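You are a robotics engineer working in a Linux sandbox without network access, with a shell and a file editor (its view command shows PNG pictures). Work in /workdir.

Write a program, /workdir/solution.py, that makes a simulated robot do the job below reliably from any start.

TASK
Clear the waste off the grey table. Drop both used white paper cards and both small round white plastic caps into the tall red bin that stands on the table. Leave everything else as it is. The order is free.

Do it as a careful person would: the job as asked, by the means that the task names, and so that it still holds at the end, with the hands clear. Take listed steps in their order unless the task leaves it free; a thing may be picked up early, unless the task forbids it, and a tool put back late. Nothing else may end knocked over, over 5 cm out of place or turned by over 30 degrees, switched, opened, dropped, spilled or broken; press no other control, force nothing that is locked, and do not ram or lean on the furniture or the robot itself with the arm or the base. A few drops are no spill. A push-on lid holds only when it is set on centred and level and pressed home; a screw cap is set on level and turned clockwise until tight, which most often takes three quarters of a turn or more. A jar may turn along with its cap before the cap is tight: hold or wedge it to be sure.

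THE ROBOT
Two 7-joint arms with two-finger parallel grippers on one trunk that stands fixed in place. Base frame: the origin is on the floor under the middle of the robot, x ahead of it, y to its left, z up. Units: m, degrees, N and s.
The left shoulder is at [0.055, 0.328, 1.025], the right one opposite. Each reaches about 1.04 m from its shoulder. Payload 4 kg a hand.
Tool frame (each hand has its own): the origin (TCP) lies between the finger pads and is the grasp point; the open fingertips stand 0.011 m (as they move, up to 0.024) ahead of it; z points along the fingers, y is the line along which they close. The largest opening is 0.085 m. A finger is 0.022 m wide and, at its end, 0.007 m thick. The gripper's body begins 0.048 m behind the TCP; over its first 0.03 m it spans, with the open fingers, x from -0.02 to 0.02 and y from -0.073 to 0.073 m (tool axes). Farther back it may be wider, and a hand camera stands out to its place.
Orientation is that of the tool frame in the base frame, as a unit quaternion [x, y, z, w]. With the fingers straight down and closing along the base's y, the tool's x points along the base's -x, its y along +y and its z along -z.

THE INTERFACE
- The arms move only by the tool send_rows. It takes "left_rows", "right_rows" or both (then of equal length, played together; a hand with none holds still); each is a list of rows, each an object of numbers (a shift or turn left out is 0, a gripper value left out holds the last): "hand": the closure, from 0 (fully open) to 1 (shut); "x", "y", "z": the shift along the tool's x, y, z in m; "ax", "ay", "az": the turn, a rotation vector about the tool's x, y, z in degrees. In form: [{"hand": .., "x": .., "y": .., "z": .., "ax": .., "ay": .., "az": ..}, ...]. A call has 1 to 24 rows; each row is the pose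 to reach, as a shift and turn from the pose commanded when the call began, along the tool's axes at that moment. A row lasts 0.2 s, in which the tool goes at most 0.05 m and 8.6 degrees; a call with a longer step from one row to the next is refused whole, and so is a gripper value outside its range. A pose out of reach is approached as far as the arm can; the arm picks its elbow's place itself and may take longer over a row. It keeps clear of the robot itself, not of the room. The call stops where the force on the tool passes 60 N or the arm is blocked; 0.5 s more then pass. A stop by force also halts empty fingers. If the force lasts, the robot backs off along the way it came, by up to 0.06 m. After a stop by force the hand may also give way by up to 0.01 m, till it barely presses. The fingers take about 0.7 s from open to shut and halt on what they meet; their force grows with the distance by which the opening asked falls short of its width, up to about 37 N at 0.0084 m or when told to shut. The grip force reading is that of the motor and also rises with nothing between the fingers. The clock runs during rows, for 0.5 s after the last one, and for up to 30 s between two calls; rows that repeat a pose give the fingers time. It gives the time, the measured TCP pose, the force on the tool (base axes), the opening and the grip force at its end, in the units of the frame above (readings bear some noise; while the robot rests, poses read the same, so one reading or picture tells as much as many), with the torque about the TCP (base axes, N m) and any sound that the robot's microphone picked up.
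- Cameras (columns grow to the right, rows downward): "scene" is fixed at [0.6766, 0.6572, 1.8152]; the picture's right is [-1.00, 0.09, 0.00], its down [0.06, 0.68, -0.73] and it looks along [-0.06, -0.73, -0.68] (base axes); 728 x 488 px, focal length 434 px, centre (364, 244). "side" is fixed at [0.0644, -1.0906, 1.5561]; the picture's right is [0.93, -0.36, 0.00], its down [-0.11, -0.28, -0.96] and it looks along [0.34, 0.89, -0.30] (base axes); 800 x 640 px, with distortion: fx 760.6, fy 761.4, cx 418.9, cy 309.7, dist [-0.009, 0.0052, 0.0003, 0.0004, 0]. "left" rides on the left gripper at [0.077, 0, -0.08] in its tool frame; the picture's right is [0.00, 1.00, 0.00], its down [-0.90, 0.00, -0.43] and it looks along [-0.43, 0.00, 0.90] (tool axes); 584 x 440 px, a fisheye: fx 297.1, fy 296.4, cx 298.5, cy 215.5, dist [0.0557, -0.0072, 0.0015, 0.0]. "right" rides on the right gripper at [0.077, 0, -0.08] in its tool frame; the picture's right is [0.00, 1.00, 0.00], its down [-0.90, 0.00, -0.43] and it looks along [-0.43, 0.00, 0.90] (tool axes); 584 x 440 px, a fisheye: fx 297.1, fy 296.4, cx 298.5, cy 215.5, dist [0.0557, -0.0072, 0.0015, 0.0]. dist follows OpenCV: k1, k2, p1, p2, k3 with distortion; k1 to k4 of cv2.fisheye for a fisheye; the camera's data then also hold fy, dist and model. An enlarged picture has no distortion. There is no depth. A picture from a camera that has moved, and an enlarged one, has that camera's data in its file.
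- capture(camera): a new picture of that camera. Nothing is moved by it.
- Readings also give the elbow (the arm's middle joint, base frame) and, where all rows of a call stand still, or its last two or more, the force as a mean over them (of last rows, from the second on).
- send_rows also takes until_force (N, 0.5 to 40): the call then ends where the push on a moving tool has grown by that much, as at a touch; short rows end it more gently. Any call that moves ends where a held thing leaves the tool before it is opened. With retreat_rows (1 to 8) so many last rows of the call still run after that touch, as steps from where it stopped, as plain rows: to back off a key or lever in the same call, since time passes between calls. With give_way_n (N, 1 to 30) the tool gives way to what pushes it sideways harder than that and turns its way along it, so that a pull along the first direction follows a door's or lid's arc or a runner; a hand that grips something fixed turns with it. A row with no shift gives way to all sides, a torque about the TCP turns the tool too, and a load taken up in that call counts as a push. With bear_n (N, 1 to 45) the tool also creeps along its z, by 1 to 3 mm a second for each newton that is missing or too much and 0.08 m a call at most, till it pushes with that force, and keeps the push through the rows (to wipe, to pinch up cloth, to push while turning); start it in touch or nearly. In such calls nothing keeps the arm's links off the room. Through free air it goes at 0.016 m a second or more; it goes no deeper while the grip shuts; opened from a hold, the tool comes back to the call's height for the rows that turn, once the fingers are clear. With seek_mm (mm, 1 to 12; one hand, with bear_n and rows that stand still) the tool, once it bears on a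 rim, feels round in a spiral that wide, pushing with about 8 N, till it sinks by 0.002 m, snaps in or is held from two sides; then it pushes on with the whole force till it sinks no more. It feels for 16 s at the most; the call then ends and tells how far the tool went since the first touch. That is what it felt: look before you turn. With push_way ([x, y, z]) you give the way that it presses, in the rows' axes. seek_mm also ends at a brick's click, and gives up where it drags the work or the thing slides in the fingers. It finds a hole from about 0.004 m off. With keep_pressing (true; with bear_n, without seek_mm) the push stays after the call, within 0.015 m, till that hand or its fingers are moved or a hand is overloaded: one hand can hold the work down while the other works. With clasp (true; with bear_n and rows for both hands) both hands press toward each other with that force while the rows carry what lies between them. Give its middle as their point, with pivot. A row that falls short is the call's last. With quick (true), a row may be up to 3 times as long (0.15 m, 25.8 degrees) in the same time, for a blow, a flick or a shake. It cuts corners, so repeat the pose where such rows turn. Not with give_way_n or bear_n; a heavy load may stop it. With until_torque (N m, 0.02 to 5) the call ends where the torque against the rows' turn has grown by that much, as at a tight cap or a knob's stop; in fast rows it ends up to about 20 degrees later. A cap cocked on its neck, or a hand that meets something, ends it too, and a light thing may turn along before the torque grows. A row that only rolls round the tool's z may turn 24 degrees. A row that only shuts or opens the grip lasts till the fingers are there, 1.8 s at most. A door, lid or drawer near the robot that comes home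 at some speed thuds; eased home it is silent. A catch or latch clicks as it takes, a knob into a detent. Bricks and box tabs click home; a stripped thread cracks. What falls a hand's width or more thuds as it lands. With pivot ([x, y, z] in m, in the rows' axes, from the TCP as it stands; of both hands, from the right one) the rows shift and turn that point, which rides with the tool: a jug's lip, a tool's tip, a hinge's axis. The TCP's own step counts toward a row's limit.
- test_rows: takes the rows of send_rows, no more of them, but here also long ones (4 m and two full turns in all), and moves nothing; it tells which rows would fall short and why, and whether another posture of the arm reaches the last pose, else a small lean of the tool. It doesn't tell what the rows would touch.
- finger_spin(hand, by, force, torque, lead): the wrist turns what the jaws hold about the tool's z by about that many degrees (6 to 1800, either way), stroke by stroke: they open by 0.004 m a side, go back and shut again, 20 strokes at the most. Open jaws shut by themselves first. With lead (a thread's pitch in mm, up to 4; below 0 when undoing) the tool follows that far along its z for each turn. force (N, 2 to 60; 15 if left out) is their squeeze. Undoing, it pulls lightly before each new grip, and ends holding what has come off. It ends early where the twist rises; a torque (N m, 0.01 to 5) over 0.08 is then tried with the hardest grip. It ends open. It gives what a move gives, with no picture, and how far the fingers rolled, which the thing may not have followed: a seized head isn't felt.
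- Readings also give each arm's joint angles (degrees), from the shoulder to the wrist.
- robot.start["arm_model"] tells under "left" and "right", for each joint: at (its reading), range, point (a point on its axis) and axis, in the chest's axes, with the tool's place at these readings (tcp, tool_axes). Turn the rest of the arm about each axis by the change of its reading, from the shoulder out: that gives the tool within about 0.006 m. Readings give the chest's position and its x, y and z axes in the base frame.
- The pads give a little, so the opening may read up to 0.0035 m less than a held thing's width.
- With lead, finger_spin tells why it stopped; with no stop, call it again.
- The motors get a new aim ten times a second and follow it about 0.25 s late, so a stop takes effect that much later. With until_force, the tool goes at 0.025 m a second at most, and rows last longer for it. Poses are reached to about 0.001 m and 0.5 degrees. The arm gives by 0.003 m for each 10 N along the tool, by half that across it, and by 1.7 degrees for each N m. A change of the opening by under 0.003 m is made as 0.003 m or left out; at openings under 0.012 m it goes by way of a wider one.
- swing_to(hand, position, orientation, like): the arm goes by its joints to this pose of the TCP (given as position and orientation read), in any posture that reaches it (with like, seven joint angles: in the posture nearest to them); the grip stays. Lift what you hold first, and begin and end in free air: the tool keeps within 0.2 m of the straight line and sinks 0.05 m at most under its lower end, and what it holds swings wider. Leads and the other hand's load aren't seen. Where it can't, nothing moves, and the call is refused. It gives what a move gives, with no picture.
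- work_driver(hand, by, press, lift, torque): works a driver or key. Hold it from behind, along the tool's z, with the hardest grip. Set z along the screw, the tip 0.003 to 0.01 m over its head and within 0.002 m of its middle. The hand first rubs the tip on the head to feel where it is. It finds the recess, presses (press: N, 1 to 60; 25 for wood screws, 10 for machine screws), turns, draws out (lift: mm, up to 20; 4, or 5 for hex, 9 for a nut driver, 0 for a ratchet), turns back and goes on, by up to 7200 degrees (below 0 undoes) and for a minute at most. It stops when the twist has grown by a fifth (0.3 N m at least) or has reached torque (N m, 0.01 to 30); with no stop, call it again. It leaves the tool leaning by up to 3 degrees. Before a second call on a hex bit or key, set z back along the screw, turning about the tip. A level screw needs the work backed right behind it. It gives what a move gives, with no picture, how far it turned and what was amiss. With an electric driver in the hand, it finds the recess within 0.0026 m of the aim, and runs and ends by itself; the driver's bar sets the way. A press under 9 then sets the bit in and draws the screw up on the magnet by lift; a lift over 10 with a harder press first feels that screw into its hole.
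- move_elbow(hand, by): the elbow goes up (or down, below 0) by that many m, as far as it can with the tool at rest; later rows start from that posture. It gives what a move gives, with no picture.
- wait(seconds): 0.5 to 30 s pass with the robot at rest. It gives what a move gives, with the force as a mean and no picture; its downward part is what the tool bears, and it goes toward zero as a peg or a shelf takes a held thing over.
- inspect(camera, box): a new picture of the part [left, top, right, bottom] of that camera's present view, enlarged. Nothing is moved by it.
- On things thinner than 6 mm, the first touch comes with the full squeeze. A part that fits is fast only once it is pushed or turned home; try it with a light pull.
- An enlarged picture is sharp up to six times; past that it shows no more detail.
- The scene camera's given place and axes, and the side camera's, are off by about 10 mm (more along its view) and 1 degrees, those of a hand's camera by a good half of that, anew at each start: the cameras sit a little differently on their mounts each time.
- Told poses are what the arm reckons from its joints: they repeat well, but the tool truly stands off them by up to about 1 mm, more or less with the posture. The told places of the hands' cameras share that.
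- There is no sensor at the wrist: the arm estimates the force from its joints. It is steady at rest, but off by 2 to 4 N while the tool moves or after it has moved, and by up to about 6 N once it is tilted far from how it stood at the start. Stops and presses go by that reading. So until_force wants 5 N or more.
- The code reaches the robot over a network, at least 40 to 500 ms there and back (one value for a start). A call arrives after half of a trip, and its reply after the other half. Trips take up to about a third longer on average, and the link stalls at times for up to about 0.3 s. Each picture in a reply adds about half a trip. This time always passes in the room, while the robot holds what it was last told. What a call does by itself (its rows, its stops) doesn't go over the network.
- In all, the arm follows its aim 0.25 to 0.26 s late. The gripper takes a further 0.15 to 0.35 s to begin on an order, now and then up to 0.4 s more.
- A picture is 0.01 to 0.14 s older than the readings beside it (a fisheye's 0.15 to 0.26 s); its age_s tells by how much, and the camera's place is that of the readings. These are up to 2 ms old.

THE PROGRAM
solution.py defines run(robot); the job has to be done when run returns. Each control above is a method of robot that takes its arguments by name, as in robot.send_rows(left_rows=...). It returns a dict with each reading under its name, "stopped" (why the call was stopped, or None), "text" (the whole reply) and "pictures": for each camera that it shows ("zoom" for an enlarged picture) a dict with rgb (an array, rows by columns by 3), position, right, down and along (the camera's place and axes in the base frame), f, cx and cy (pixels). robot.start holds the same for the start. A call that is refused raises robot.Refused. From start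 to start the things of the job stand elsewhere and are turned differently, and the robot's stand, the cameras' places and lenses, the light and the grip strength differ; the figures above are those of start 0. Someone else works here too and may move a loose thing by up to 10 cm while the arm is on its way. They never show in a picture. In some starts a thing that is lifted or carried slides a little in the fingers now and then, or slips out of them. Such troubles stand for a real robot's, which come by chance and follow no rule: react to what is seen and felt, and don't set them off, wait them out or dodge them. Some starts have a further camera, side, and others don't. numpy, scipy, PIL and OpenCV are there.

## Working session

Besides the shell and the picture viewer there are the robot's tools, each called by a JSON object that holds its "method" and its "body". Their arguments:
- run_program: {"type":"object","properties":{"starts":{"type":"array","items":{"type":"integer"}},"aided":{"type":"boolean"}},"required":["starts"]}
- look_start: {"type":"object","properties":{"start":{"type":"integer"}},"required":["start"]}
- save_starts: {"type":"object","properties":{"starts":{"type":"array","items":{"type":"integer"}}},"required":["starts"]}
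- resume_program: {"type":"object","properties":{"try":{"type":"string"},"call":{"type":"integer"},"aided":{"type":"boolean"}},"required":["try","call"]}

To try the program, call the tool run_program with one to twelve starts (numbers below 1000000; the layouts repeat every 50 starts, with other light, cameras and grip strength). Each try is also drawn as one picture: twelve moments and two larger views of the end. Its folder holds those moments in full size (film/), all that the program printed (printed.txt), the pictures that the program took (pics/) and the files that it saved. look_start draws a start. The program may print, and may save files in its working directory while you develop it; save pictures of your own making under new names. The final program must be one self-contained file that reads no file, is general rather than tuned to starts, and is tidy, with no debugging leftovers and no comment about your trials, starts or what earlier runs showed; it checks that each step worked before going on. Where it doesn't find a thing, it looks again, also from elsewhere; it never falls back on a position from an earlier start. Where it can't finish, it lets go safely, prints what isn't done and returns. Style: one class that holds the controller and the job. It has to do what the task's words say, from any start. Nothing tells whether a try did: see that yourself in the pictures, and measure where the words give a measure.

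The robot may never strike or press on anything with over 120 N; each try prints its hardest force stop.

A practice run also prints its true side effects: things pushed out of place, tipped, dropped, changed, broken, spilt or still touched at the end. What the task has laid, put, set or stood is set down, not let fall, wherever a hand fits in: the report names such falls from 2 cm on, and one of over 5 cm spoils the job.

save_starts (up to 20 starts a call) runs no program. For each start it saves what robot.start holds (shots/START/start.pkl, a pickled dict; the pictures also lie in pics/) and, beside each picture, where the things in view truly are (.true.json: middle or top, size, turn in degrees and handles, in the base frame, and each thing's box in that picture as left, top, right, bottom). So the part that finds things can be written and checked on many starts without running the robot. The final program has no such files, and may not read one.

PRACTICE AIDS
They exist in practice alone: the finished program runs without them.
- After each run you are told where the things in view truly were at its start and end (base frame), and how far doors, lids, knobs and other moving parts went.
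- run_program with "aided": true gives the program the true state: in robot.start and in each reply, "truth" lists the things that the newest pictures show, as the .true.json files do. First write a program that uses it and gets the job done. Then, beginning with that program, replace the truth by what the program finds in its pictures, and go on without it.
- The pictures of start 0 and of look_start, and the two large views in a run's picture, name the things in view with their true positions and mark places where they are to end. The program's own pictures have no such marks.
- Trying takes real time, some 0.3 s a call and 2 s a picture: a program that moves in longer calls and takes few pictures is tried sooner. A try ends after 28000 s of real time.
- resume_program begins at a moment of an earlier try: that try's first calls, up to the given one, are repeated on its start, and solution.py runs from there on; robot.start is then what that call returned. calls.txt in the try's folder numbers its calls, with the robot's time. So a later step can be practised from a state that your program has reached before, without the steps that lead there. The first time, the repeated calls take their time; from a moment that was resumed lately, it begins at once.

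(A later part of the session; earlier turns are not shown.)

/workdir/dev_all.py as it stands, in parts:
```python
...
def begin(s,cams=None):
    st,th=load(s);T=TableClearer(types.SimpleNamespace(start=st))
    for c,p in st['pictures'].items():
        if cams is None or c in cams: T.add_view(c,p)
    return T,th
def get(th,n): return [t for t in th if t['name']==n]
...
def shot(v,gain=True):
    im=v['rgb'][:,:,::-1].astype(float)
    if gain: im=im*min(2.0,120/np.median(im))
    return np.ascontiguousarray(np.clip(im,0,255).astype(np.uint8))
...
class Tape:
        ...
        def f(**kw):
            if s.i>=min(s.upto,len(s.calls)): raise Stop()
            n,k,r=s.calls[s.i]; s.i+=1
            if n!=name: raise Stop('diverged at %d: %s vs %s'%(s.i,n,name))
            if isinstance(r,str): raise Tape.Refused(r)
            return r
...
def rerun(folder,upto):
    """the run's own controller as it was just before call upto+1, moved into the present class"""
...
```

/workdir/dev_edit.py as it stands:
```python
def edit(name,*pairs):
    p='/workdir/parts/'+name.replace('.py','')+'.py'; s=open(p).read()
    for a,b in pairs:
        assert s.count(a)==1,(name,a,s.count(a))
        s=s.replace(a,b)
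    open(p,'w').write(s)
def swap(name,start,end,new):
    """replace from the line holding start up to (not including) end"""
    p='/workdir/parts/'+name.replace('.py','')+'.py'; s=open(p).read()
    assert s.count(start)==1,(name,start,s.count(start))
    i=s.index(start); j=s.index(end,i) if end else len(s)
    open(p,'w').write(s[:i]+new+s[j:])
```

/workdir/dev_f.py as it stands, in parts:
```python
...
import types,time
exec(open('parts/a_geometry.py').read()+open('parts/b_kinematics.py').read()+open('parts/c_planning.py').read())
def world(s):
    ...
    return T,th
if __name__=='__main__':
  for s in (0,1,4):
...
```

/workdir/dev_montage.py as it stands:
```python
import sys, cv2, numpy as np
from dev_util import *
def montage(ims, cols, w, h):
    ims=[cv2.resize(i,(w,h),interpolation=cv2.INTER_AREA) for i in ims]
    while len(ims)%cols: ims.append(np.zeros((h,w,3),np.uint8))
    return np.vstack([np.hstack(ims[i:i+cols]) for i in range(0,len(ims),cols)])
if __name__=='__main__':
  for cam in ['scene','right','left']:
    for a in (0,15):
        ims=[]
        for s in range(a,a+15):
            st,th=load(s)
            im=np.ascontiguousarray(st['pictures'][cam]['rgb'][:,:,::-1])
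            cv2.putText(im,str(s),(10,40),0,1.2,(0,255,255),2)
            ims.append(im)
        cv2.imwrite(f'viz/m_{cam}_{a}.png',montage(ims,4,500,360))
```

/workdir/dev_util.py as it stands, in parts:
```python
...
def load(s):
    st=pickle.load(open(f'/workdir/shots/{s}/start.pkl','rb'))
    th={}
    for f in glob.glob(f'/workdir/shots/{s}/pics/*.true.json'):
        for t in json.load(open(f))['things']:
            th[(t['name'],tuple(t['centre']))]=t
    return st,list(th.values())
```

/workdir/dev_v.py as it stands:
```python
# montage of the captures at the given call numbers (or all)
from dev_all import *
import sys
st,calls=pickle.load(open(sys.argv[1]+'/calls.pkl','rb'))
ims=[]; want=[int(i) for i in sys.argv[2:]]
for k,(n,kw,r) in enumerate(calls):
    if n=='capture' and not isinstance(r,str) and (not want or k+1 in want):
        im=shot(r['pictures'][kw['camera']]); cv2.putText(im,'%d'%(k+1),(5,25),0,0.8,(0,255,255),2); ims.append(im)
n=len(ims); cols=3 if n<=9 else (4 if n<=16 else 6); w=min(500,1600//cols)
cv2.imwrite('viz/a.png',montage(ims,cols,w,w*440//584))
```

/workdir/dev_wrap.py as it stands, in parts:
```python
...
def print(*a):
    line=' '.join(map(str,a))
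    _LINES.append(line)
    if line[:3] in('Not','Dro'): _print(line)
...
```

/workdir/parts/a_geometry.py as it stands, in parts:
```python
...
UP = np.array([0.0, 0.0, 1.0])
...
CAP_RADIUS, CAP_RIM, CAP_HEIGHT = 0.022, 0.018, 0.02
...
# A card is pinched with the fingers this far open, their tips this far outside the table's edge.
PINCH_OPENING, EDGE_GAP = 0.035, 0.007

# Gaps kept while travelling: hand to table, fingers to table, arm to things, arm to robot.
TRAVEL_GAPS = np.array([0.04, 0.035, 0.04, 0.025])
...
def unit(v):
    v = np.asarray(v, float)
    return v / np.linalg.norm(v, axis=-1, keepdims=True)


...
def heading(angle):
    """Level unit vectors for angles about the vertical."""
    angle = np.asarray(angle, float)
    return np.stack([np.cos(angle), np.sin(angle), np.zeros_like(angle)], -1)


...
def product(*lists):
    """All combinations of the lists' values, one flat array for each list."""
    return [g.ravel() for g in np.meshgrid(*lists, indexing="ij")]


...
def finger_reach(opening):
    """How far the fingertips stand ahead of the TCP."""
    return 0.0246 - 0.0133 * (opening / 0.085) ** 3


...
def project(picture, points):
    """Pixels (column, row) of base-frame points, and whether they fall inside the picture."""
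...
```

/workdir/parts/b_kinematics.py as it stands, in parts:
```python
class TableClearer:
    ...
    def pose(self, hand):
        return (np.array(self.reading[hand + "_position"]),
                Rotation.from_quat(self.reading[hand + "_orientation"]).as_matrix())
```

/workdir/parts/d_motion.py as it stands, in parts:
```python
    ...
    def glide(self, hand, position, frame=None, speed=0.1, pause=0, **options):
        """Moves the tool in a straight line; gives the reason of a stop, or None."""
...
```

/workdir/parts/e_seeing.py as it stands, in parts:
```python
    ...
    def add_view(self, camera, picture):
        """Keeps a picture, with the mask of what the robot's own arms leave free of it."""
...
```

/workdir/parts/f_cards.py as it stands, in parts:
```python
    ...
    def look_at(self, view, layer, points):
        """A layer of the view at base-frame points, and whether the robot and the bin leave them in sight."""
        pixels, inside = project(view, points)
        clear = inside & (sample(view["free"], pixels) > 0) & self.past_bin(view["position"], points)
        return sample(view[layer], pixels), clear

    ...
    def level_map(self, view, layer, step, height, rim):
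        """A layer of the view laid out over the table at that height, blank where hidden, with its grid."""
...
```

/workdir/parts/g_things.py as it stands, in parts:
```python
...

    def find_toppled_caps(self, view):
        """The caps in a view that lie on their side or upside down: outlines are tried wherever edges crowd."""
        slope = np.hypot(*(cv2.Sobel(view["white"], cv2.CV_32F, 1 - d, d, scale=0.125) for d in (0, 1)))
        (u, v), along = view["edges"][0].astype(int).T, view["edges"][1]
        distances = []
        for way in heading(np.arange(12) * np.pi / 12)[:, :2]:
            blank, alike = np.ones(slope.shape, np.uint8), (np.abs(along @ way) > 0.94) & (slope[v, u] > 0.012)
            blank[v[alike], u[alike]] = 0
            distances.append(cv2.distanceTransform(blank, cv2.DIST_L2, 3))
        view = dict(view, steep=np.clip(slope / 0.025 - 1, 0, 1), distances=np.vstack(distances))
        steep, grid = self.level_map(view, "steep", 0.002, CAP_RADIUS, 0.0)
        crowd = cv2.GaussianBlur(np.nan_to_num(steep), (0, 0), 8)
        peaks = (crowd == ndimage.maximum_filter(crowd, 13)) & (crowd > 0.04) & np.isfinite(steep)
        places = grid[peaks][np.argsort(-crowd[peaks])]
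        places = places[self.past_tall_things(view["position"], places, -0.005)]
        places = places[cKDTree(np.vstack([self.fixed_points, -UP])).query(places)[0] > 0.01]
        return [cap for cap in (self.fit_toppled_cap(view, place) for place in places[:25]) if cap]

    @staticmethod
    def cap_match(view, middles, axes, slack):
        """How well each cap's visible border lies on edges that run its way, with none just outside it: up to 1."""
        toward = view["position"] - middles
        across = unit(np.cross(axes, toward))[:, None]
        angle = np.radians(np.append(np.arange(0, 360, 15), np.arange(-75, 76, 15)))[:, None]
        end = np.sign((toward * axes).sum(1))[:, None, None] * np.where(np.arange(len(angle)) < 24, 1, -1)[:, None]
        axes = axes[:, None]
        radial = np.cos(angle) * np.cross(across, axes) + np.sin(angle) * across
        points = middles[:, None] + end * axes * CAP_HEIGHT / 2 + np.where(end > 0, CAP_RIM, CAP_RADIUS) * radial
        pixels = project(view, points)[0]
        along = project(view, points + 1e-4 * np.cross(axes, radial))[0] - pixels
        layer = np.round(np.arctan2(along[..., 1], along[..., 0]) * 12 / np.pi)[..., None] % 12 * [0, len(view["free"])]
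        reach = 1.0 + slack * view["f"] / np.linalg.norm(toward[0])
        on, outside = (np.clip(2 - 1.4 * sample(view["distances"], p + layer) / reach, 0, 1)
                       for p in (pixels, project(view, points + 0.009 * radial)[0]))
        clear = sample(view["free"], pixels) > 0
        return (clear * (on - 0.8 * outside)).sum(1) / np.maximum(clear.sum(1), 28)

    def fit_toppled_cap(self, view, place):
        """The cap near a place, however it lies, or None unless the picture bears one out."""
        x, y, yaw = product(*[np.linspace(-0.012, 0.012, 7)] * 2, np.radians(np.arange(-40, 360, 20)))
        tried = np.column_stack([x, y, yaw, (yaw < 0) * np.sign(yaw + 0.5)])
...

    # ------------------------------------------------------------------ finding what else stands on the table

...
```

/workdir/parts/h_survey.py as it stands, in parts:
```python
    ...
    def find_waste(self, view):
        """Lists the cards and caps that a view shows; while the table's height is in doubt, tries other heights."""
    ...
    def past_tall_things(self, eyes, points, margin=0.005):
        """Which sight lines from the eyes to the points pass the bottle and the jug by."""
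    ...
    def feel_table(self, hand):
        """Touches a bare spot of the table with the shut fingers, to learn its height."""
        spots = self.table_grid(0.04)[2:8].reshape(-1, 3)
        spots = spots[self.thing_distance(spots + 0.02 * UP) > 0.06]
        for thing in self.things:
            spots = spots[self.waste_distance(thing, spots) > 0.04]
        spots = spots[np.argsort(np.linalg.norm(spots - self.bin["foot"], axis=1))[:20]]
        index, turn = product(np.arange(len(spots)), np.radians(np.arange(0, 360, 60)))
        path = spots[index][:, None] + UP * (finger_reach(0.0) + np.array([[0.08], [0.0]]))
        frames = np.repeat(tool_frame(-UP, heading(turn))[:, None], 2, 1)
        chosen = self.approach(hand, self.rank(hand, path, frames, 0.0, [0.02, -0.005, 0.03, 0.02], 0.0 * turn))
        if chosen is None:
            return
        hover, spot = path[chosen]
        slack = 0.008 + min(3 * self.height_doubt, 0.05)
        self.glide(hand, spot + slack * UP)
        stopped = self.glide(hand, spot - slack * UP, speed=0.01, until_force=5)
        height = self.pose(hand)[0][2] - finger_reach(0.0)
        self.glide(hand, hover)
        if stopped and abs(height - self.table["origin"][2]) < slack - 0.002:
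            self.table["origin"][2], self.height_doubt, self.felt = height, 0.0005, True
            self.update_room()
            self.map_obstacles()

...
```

```bash
cd /workdir; grep -A1 "^survey\|^feel" runs/034_start161/trace.txt | cut -c1-330; grep -n "" runs/034_start161/trace.txt | sed -n '/take_cap call=84/,/take_card call=131/p' | cut -c1-170
```

```text
survey call=38 t=79 cpu=11.6  -> None z=0.8411 yaw=-45.09 u0=0.5019 bin=[ 0.56  -0.651] 47.0 tall=[[0.364, -0.79], [0.142, -0.758]] mount=[-0.003  -0.0007  0.0025  0.0002  0.0049  0.0001]
     things=[('card', [0.295, -0.681], 2.0), ('card', [0.305, -0.444], 2.0), ('cap', [0.194, -0.626], 2.0), ('cap', [0.454, -0.821], 0.9)]
--
feel_table call=42 t=90 cpu=2.6  -> None z=0.8480 yaw=-45.02 u0=0.5008 bin=[ 0.559 -0.65 ] 47.0 tall=[[0.36, -0.789], [0.142, -0.757]] mount=[-0.0024 -0.0007 -0.0031 -0.0002  0.0048 -0.0019]
     things=[('card', [0.293, -0.68], 2.0), ('card', [0.304, -0.443], 2.0), ('cap', [0.193, -0.626], 2.0), ('cap', [0.452, -0.821], 1.0)]
72:take_cap call=84 t=161 cpu=0.9 [[0.455, -0.825]] -> False 
73:  [85 send_rows] t=162 p=[0.452, -0.837, 0.967] F=[-1.9, -0.4, -1.0] op=0.0000  
74:  [86 swing_to] t=165 p=[0.336, -0.872, 1.203] F=[-0.1, -1.2, -0.1] op=0.0000  
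75:  [87 wait] t=166 p=[0.336, -0.872, 1.203] F=[0.0, -0.6, 0.1] op=0.0000  
76:search call=88 t=166 cpu=2.2  -> None [('card', [0.293, -0.68], 2.0), ('card', [0.304, -0.443], 2.0), ('cap', [0.455, -0.825], 1.3)]
77:  [90 send_rows] t=176 p=[0.336, -0.872, 1.203] F=[0.0, -0.3, 0.1] op=0.0000  
78:  [91 swing_to] t=178 p=[0.166, -0.907, 1.532] F=[0.3, -3.8, -0.6] op=0.0000  
79:  [92 swing_to] t=181 p=[0.53, -0.538, 1.427] F=[-2.5, 0.7, 0.0] op=0.0000  
80:  [93 swing_to] t=184 p=[0.358, -0.067, 1.303] F=[-1.9, -0.2, 0.5] op=0.0000  
81:  [94 swing_to] t=187 p=[0.415, -0.268, 1.08] F=[0.2, -0.5, 0.2] op=0.0000  
82:  [95 swing_to] t=189 p=[0.304, -0.443, 0.925] F=[-1.1, 0.5, 0.1] op=0.0000  
83:  [96 wait] t=190 p=[0.304, -0.443, 0.926] F=[-1.0, 0.5, 0.4] op=0.0000  
84:seen_again call=97 t=190 cpu=0.4 [[0.306, -0.443]] -> True 
85:  [98 send_rows] t=192 p=[0.304, -0.443, 0.926] F=[-1.1, 0.6, 0.4] op=0.0756  
86:  [99 send_rows] t=194 p=[0.306, -0.443, 0.872] F=[-1.5, -0.4, 0.1] op=0.0756  
87:  [100 send_rows] t=197 p=[0.306, -0.443, 0.857] F=[-1.8, 0.4, 0.1] op=0.0756  
88:  [101 send_rows] t=198 p=[0.306, -0.443, 0.918] F=[0.1, -0.3, 0.6] op=0.0756  
89:  [102 send_rows] t=200 p=[0.306, -0.443, 0.918] F=[0.1, -0.4, 0.6] op=0.0000  
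90:drag_card call=102 t=200 cpu=6.5 [[0.306, -0.443]] -> False 
91:take_card call=102 t=200 cpu=6.5 [[0.306, -0.443]] -> False 
92:  [103 send_rows] t=201 p=[0.306, -0.443, 0.918] F=[0.2, 0.0, 0.5] op=0.0000  
93:  [104 swing_to] t=204 p=[0.285, -0.545, 1.119] F=[-0.9, -1.7, -1.4] op=0.0000  
94:  [105 wait] t=205 p=[0.285, -0.545, 1.119] F=[-1.1, -1.2, -1.0] op=0.0000  
95:search call=106 t=205 cpu=3.0  -> None [('card', [0.295, -0.679], 2.0), ('cap', [0.455, -0.825], 1.3), ('card', [0.304, -0.442], 1.4)]
96:  [108 send_rows] t=211 p=[0.285, -0.545, 1.119] F=[-1.1, -1.4, -0.7] op=0.0000  
97:  [109 swing_to] t=214 p=[0.292, -0.622, 1.046] F=[0.2, -0.8, -0.3] op=0.0000  
98:  [110 swing_to] t=217 p=[0.295, -0.665, 0.927] F=[-2.5, -2.8, -1.3] op=0.0000  
99:  [111 wait] t=218 p=[0.295, -0.664, 0.927] F=[-2.4, -2.8, -1.2] op=0.0000  
100:seen_again call=112 t=218 cpu=0.3 [[0.296, -0.683]] -> True 
101:  [113 send_rows] t=221 p=[0.295, -0.665, 0.927] F=[-2.1, -1.8, 0.6] op=0.0756  
102:  [114 send_rows] t=222 p=[0.296, -0.669, 0.875] F=[-1.5, -3.6, 0.0] op=0.0756  
103:  [115 send_rows] t=225 p=[0.295, -0.668, 0.863] F=[-0.2, -1.4, -0.4] op=0.0756  stopped in row 8 (right hand): the force on the tool changed by as much as was asked;
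104:  [116 wait] t=226 p=[0.295, -0.668, 0.863] F=[-0.2, -1.3, -0.2] op=0.0756  
105:  [118 send_rows] t=232 p=[0.202, -0.53, 0.858] F=[0.4, -1.7, 6.5] op=0.0752  
106:  [119 send_rows] t=233 p=[0.201, -0.53, 0.914] F=[-1.1, -3.6, -0.1] op=0.0743  
107:  [120 send_rows] t=235 p=[0.201, -0.53, 0.914] F=[-1.0, -3.8, -0.2] op=0.0000  
108:  [121 wait] t=236 p=[0.201, -0.53, 0.914] F=[-1.3, -3.5, 0.0] op=0.0000  
109:seen_again call=122 t=236 cpu=0.2 [[0.217, -0.563]] -> True 
110:drag_card call=122 t=236 cpu=2.0 [[0.217, -0.563]] -> True 
111:  [123 send_rows] t=246 p=[0.201, -0.53, 0.914] F=[-1.4, -3.7, -0.1] op=0.0000  
112:  [124 swing_to] t=249 p=[0.224, -0.573, 0.925] F=[-2.6, -1.1, 0.1] op=0.0000  
113:  [125 wait] t=250 p=[0.224, -0.573, 0.925] F=[-2.7, -1.3, -0.1] op=0.0000  
114:seen_again call=126 t=250 cpu=0.3 [[0.218, -0.562]] -> True 
115:  [127 send_rows] t=252 p=[0.223, -0.572, 0.925] F=[-3.1, -2.1, 0.2] op=0.0756  
116:  [128 send_rows] t=254 p=[0.224, -0.572, 0.872] F=[0.2, -2.3, 0.0] op=0.0756  
117:  [129 send_rows] t=256 p=[0.224, -0.573, 0.857] F=[-1.0, -1.0, 0.7] op=0.0756  
118:  [130 send_rows] t=258 p=[0.225, -0.572, 0.917] F=[-0.9, -2.8, -2.6] op=0.0756  
119:  [131 send_rows] t=260 p=[0.225, -0.572, 0.917] F=[-0.9, -2.7, -2.8] op=0.0000  
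120:drag_card call=131 t=260 cpu=9.0 [[0.218, -0.562]] -> False 
121:take_card call=131 t=260 cpu=11.0 [[0.218, -0.562]] -> False 
```

```bash
cd /workdir && grep -B5 "^feel" runs/034_start161/trace.txt | cut -c1-200 | head -6; python - <<'E'
import pickle
st,c=pickle.load(open('runs/034_start161/calls.pkl','rb'))
for i in (39,40): 
    n,kw,r=c[i]; print(n,len(kw['right_rows']),kw['right_rows'][-1],kw.get('until_force'),r['right_position'],r['right_contact_force'],r['stopped'])
E
python dev_v.py runs/034_start161 37 30 34
```

```text
     things=[('card', [0.295, -0.681], 2.0), ('card', [0.305, -0.444], 2.0), ('cap', [0.194, -0.626], 2.0), ('cap', [0.454, -0.821], 0.9)]
  [39 swing_to] t=85 p=[0.722, -0.272, 0.946] F=[-0.6, -1.6, 1.1] op=0.0000  
  [40 send_rows] t=86 p=[0.721, -0.271, 0.88] F=[-2.8, -2.1, 1.6] op=0.0000  
  [41 send_rows] t=88 p=[0.722, -0.272, 0.873] F=[-0.1, -1.9, -1.4] op=0.0000  stopped in row 5 (right hand): the force on the tool changed by as much as was asked; the 
  [42 send_rows] t=90 p=[0.721, -0.271, 0.946] F=[-1.2, -0.7, 0.5] op=0.0000  
feel_table call=42 t=90 cpu=2.6  -> None z=0.8480 yaw=-45.02 u0=0.5008 bin=[ 0.559 -0.65 ] 47.0 tall=[[0.36, -0.789], [0.142, -0.757]] mount=[-0.0024 -0.0007 -0.0031 -0.0002  0.0048 -0.0019]
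send_rows 5 {'x': 0.00010154585463841983, 'y': -0.0003587843689954445, 'z': 0.0659101384614807, 'ax': 0.0, 'ay': 0.0, 'az': 0.0} None [0.7212, -0.2714, 0.8796] [-2.8, -2.1, 1.6] None
send_rows 16 {'x': -0.0001411517891306525, 'y': 0.0004898253280608442, 'z': 0.028214176807694787, 'ax': 0.0, 'ay': 0.0, 'az': 0.0} 5 [0.7215, -0.2715, 0.8726] [-0.1, -1.9, -1.4] stopped in row 5 (right hand): the force on the tool changed by as much as was asked; the commanded pose now lies on the row's line, as far along as the tool got
```

View /workdir/runs/034_start161/film/01_64s.png

```text
The path /workdir/runs/034_start161/film/01_64s.png does not exist. Please provide a valid path.
```

```bash
cd /workdir && cat > dev_j.py <<'E'
from dev_all import *
T=rerun('runs/034_start161',39)
ims=[]
for v in T.views:
    p,ok=project(v,np.array([0.722,-0.272,0.84]))
    if ok and v['tool'] is not None:
        im=shot(v); cv2.circle(im,tuple(int(k) for k in p),8,(0,255,0),1); ims.append(im)
print(len(ims),T.height_doubt)
cv2.imwrite('viz/a.png',np.hstack(ims[:3]))
E
python dev_j.py
```

```text
6 0.0021173310985923874
```

View /workdir/viz/a.png

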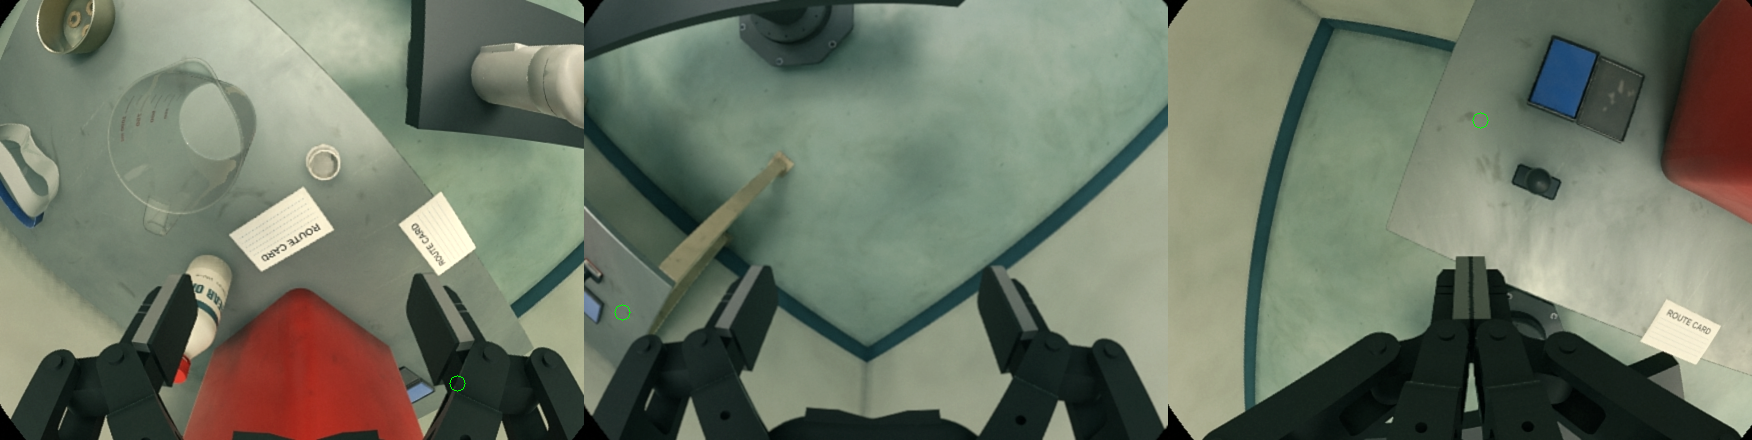

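```bash
cd /workdir; python - <<'E'
from dev_edit import *
edit('h_survey',('''        stopped = self.glide(hand, spot - slack * UP, speed=0.01, until_force=5)
        height = self.pose(hand)[0][2] - finger_reach(0.0)
        self.glide(hand, hover)
        if stopped and abs(height - self.table["origin"][2]) < slack - 0.002:
''','''        self.glide(hand, spot - slack * UP, speed=0.01, until_force=5)
        self.glide(hand, self.pose(hand)[0], pause=10, bear_n=10)
        height = self.pose(hand)[0][2] - finger_reach(0.0) + PRESS_GIVE
        self.glide(hand, hover)
        if abs(height - self.table["origin"][2]) < slack:
'''),('''"""Touches a bare spot of the table with the shut fingers, to learn its height."""''','''"""Presses lightly on a bare spot of the table with the shut fingers, to learn its height."""'''))
edit('a_geometry',('''# Gaps kept while travelling''','''# How far the shut fingers give under a light press.
PRESS_GIVE = 0.001

# Gaps kept while travelling'''),('''0.035, 0.007

# How far''','''0.035, 0.007
# How far'''))
E
cat > dev_j.py <<'E'
from dev_all import *
import sys
def crops(folder,at,first,n=14):
    st,calls=pickle.load(open(folder+'/calls.pkl','rb')); T=rerun(folder,first); ims=[]
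    for i,(name,kw,r) in enumerate(calls):
        if isinstance(r,str): continue
        T.reading.update(r)
        if i>=first and name=='capture' and kw['camera']!='scene':
            v=T.add_view(kw['camera'],r['pictures'][kw['camera']]); T.views.pop()
            p,ok=project(v,np.array(at)); d=np.linalg.norm(v['position']-at)
            if ok and d<0.62 and T.look_at(v,'white',np.array([at]))[1][0]:
                T.find_waste(v); near=[s for s in v['seen'] if np.linalg.norm(s['at'][:2]-at[:2])<0.03]
                h=int(0.06*v['f']/d); im=cv2.resize(cv2.getRectSubPix(shot(v),(2*h,2*h),tuple(map(float,p))),(200,200),interpolation=cv2.INTER_CUBIC)
                cv2.putText(im,'%d d%.2f %s'%(i+1,d,['%.2f'%s['merit'] for s in near]),(2,14),0,0.45,(0,255,255),1); ims.append(im)
    print(len(ims)); ims=ims[:n]
    return ims+[np.zeros((200,200,3),np.uint8)]*(n-len(ims))
a=crops('runs/033_start127',[0.753,-0.361,0.85],61,14); b=crops('runs/033_start128',[0.719,-0.141,0.86],54,21); a+=b
cv2.imwrite('viz/a.png',np.vstack([np.hstack(a[i:i+7]) for i in range(0,len(a),7)]))
E
python dev_j.py
```

```text
14
47
```

View /workdir/viz/a.png

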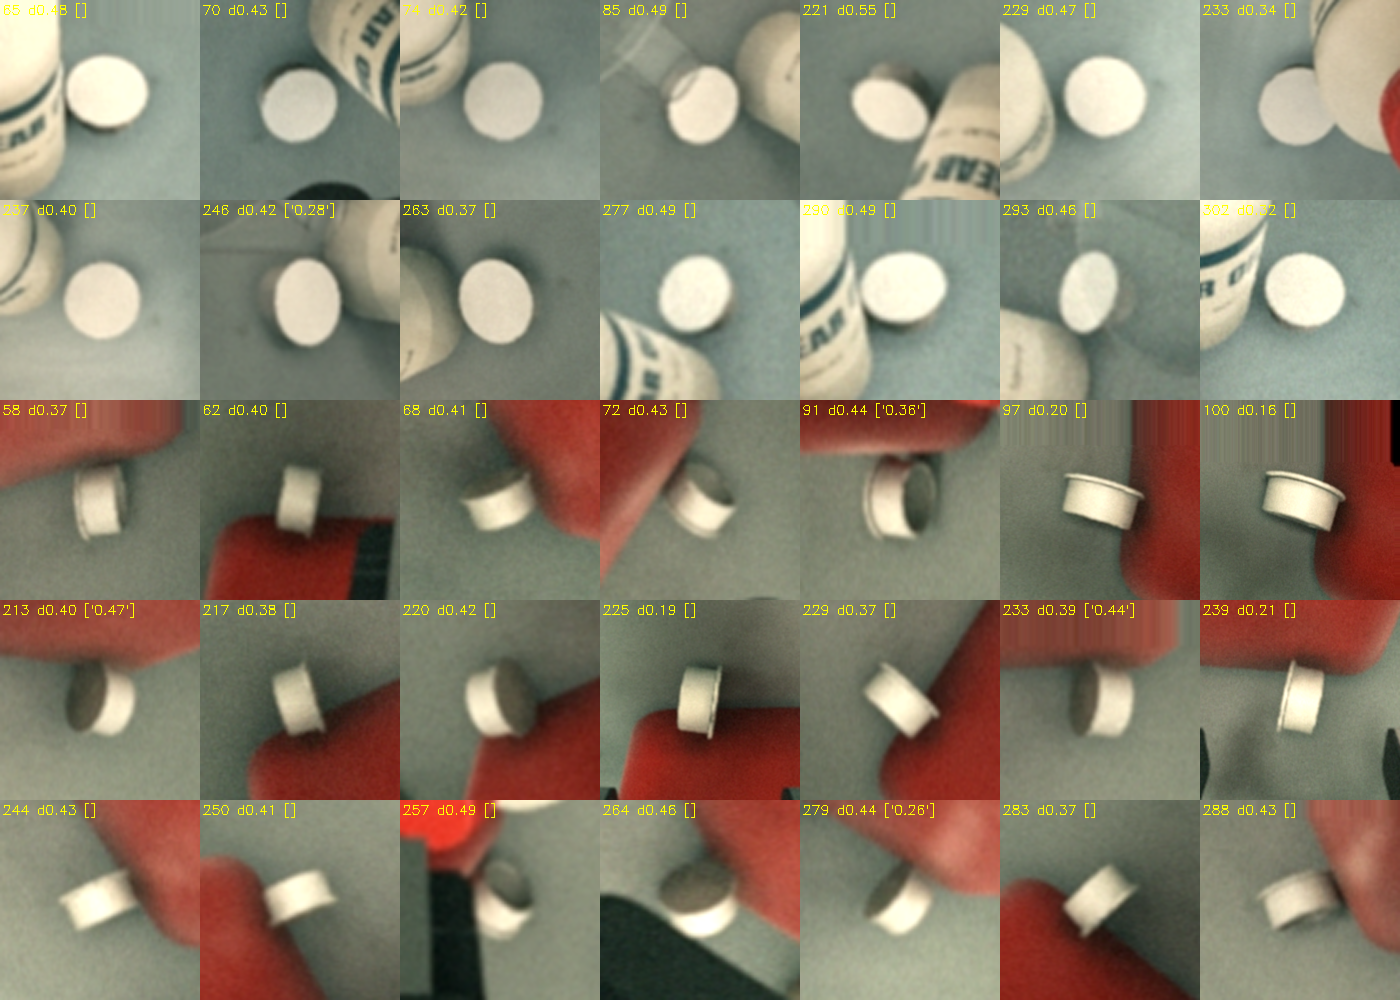

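```bash
cd /workdir; cp parts/g_things.py old_g_things.py; python - <<'E'
from dev_edit import *
swap('g_things','    def find_toppled_caps(self, view):','    # ------------------------------------------------------------------ finding what else','''    def find_toppled_caps(self, view):
        """The caps in a view that lie on their side or upside down: both are tried wherever a bright spot shows."""
        step, pad = 0.003, 10
        white, grid = self.level_map(view, "white", step, 0.028, 0.0)
        rows, columns = white.shape
        spot, around = cv2.blur(white, (3, 3)), np.pad(white, pad, constant_values=np.nan)
        score = np.mean([np.nan_to_num(np.clip((spot - around[i:i + rows, j:j + columns]) / 0.15, 0, 1))
                         for i, j, _ in np.round(pad * heading(np.arange(12) * np.pi / 6)).astype(int) + pad], 0)
        score = cv2.GaussianBlur(score, (0, 0), 2)
        peaks = (score == ndimage.maximum_filter(score, 9)) & (score > 0.35)
        places = grid[peaks][np.argsort(-score[peaks])]
        places = places[self.past_tall_things(view["position"], places, -0.005)]
        places = places[cKDTree(np.vstack([self.fixed_points, -UP])).query(places)[0] > 0.01]
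        fits = [[self.fit_toppled_cap(view, place, flat) for flat in (True, False)] for place in places[:15]]
        caps = [max(pair, key=lambda cap: cap["merit"]) for pair in fits]
        return [cap for cap in caps if cap["merit"] > 0.2]

    @staticmethod
    def lit_border(eye, middles, axes, depth):
        """Pairs of points just inside and just outside the border of each cap's lit top, as seen from the eye."""
        middles, axes = middles[:, None], axes[:, None]
        if axes[0, 0, 2]:
            ways = heading(np.arange(24) * np.pi / 12)
            return [middles + CAP_HEIGHT / 2 * UP + (CAP_RADIUS + s) * ways for s in (-depth, depth)]
        level, across = np.cross(axes, UP), unit(np.cross(axes, eye - middles))
        lean = -np.arcsin(across[..., 2:])
        angle = lean / 2 + np.linspace(-0.6, 0.6, 7)[:, None] * (np.pi / 2 - np.abs(lean) / 2)
        top = (CAP_RIM + 0.001) * (np.cos(angle) * UP + np.sin(angle) * level)
        along = np.linspace(-0.005, 0.005, 4)[:, None] * axes
        inner, outer = [], []
        for sign, side in ((-1, top[:, :1]), (1, top[:, -1:])):
            inner += [top + sign * (CAP_HEIGHT / 2 - depth - 0.001) * axes, side + along]
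            outer += [top + sign * (CAP_HEIGHT / 2 + depth) * axes, sign * (CAP_RADIUS + depth) * across + along]
        return [middles + np.concatenate(points, 1) for points in (inner, outer)]

    def fit_toppled_cap(self, view, place, flat):
        """The cap near a place, flat or on its side, whose lit top stands out best from what is round it."""
        height = CAP_HEIGHT / 2 if flat else CAP_RADIUS - 0.002
        pixel = np.linalg.norm(place - view["position"]) / view["f"]
        tried = np.column_stack(product(*[np.linspace(-0.015, 0.015, 9)] * 2, np.arange(1 if flat else 12) * np.pi / 12))
        for slack in (0.002, 0.001, 0.0005):
            middles = np.append(place[:2], self.table["origin"][2] + height) + tried * [1, 1, 0]
            axes = np.tile(-UP, (len(tried), 1)) if flat else heading(tried[:, 2])
            inner, outer = self.lit_border(view["position"], middles, axes, 0.001 + pixel + slack)
            (lit, inner_clear), (ground, outer_clear) = (self.look_at(view, "white", p) for p in (inner, outer))
            core = self.look_at(view, "white", (inner + 2 * inner.mean(1, keepdims=True)) / 3)[0]
            contrast = np.clip((np.minimum(lit, core + 0.05) - ground) / 0.15, -1, 4) * inner_clear
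            match = (np.minimum(contrast, 1) * outer_clear).sum(1) / np.maximum(outer_clear.sum(1), 18)
            best = np.argsort(-match - 0.05 * contrast.mean(1))[:5]
            tried = np.repeat(tried[best], 30, 0) + self.random.normal(size=(150, 3)) * slack * [0.8, 0.8, 60]
        middle = middles[best[0]]
        return {"kind": "cap", "at": middle - height * UP, "axis": axes[best[0]], "pixel": pixel, "match": match[best[0]],
                "even": np.ptp(np.percentile(np.append(lit[best[0]],core[best[0]]),(10,90))), "con": np.median(contrast[best[0]]),
                "middle": (project(view, middle)[0], height), "merit": np.interp(match[best[0]], (0.6, 0.9), (0.1, 0.6))}

''')
E
cat > dev_t.py <<'E'
from dev_all import *
import sys
def crop(v,at,text,size=160):
    p=project(v,np.array(at))[0]; h=int(0.06*v['f']/np.linalg.norm(v['position']-at))
    im=cv2.resize(cv2.getRectSubPix(shot(v),(2*h,2*h),tuple(map(float,p))),(size,size),interpolation=cv2.INTER_CUBIC)
    cv2.putText(im,text,(2,13),0,0.42,(0,255,255),1); return im
def sheet(ims,n=10):
    ims=list(ims)+[ims[0]*0]*(-len(ims)%n); cv2.imwrite('viz/a.png',np.vstack([np.hstack(ims[i:i+n]) for i in range(0,len(ims),n)]))
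def looks(folder,first,T=None):
    st,calls=pickle.load(open(folder+'/calls.pkl','rb')); T=T or rerun(folder,first)
    for i,(name,kw,r) in enumerate(calls):
        if isinstance(r,str): continue
        T.reading.update(r)
        if i>=first and name=='capture' and kw['camera']!='scene':
            v=T.add_view(kw['camera'],r['pictures'][kw['camera']]); T.views.pop(); yield T,i+1,v
if __name__=='__main__':
  for folder,at,first in (('runs/033_start127',[0.753,-0.361,0.85],61),('runs/033_start128',[0.719,-0.141,0.86],54)):
    out=[];fp=[];t=time.time();n=0
    for T,i,v in looks(folder,first):
        caps=T.find_toppled_caps(v); n+=1
        near=[s for s in caps if np.linalg.norm(s['at'][:2]-at[:2])<0.03]; fp+=[(i,s['at'][:2].round(2).tolist(),round(s['match'],2)) for s in caps if not any(s is k for k in near)]
        if np.linalg.norm(v['position']-at)<0.62 and T.look_at(v,'white',np.array([at]))[1][0]:
            s=near[0] if near else None
            out.append('%d:-'%i if not s else '%d:%.2f/%.0fmm/%s'%(i,s['match'],1000*np.linalg.norm(s['at'][:2]-at[:2]),'F' if s['axis'][2] else '%.0f'%(np.degrees(np.arctan2(s['axis'][1],s['axis'][0]))%180)))
    print(' '.join(out)); print(n,len(fp),[f for f in fp if f[2]>0.8][:25])
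E
python dev_t.py
```

```text
65:1.00/4mm/F 70:- 74:1.00/2mm/F 85:- 221:1.00/4mm/F 229:1.00/2mm/F 233:- 237:- 246:- 263:- 277:1.00/2mm/F 290:1.00/5mm/F 293:- 302:-
36 60 [(65, [0.9, -0.22], np.float64(0.82)), (85, [0.82, -0.58], np.float64(0.94)), (85, [0.8, -0.69], np.float64(0.83)), (85, [0.89, -0.59], np.float64(0.83)), (85, [0.84, -0.72], np.float64(0.84)), (133, [0.53, 0.09], np.float64(0.94)), (221, [0.8, -0.35], np.float64(0.95)), (246, [0.82, -0.58], np.float64(0.93)), (246, [0.8, -0.69], np.float64(0.82)), (263, [0.68, -0.79], np.float64(0.84)), (293, [0.81, -0.57], np.float64(0.95)), (293, [0.79, -0.68], np.float64(0.9)), (293, [0.66, -0.7], np.float64(0.81)), (302, [0.62, -0.75], np.float64(0.89)), (302, [0.82, -0.57], np.float64(0.85)), (302, [0.68, -0.78], np.float64(0.97)), (302, [0.81, -0.67], np.float64(0.82)), (302, [0.58, -0.75], np.float64(0.83))]
58:1.00/6mm/76 62:1.00/2mm/86 68:- 72:- 91:- 97:- 100:- 213:1.00/3mm/78 217:- 220:1.00/2mm/85 225:- 229:1.00/3mm/88 233:1.00/3mm/82 239:- 244:1.00/3mm/87 250:1.00/4mm/90 257:- 264:- 279:- 283:1.00/2mm/90 288:0.98/4mm/79 299:- 305:- 309:1.00/2mm/92 313:1.00/4mm/90 317:- 323:- 327:- 331:- 335:0.97/6mm/74 351:- 361:1.00/4mm/84 365:0.83/10mm/77 371:1.00/3mm/78 377:- 380:- 385:- 391:1.00/2mm/87 395:0.97/5mm/81 399:- 425:1.00/4mm/82 429:- 432:1.00/2mm/88 440:- 443:0.97/3mm/109 468:1.00/1mm/80 472:-
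76 138 [(58, [0.6, 0.14], np.float64(0.86)), (58, [0.66, 0.07], np.float64(0.82)), (81, [0.82, -0.58], np.float64(0.82)), (87, [0.82, -0.58], np.float64(0.92)), (213, [0.85, -0.51], np.float64(0.86)), (213, [0.77, -0.36], np.float64(0.94)), (213, [0.81, -0.65], np.float64(0.82)), (217, [0.81, -0.55], np.float64(0.83)), (268, [0.6, -0.67], np.float64(0.89)), (268, [0.81, -0.65], np.float64(0.81)), (274, [0.59, -0.65], np.float64(0.91)), (283, [0.67, 0.31], np.float64(0.84)), (288, [0.48, -0.44], np.float64(0.87)), (296, [0.82, -0.57], np.float64(0.9)), (299, [0.61, -0.65], np.float64(0.97)), (317, [0.58, -0.74], np.float64(0.82)), (331, [0.61, -0.65], np.float64(1.0)), (343, [0.62, -0.66], np.float64(0.82)), (365, [0.79, -0.34], np.float64(0.97)), (371, [0.77, -0.34], np.float64(0.9)), (399, [0.62, -0.67], np.float64(0.91)), (399, [0.71, -0.78], np.float64(0.92)), (409, [0.82, -0.59], np.float64(0.92)), (409, [0.59, -0.65], np.float64(0.82)), (415, [0.82, -0.58], np.float64(0.93))]
```

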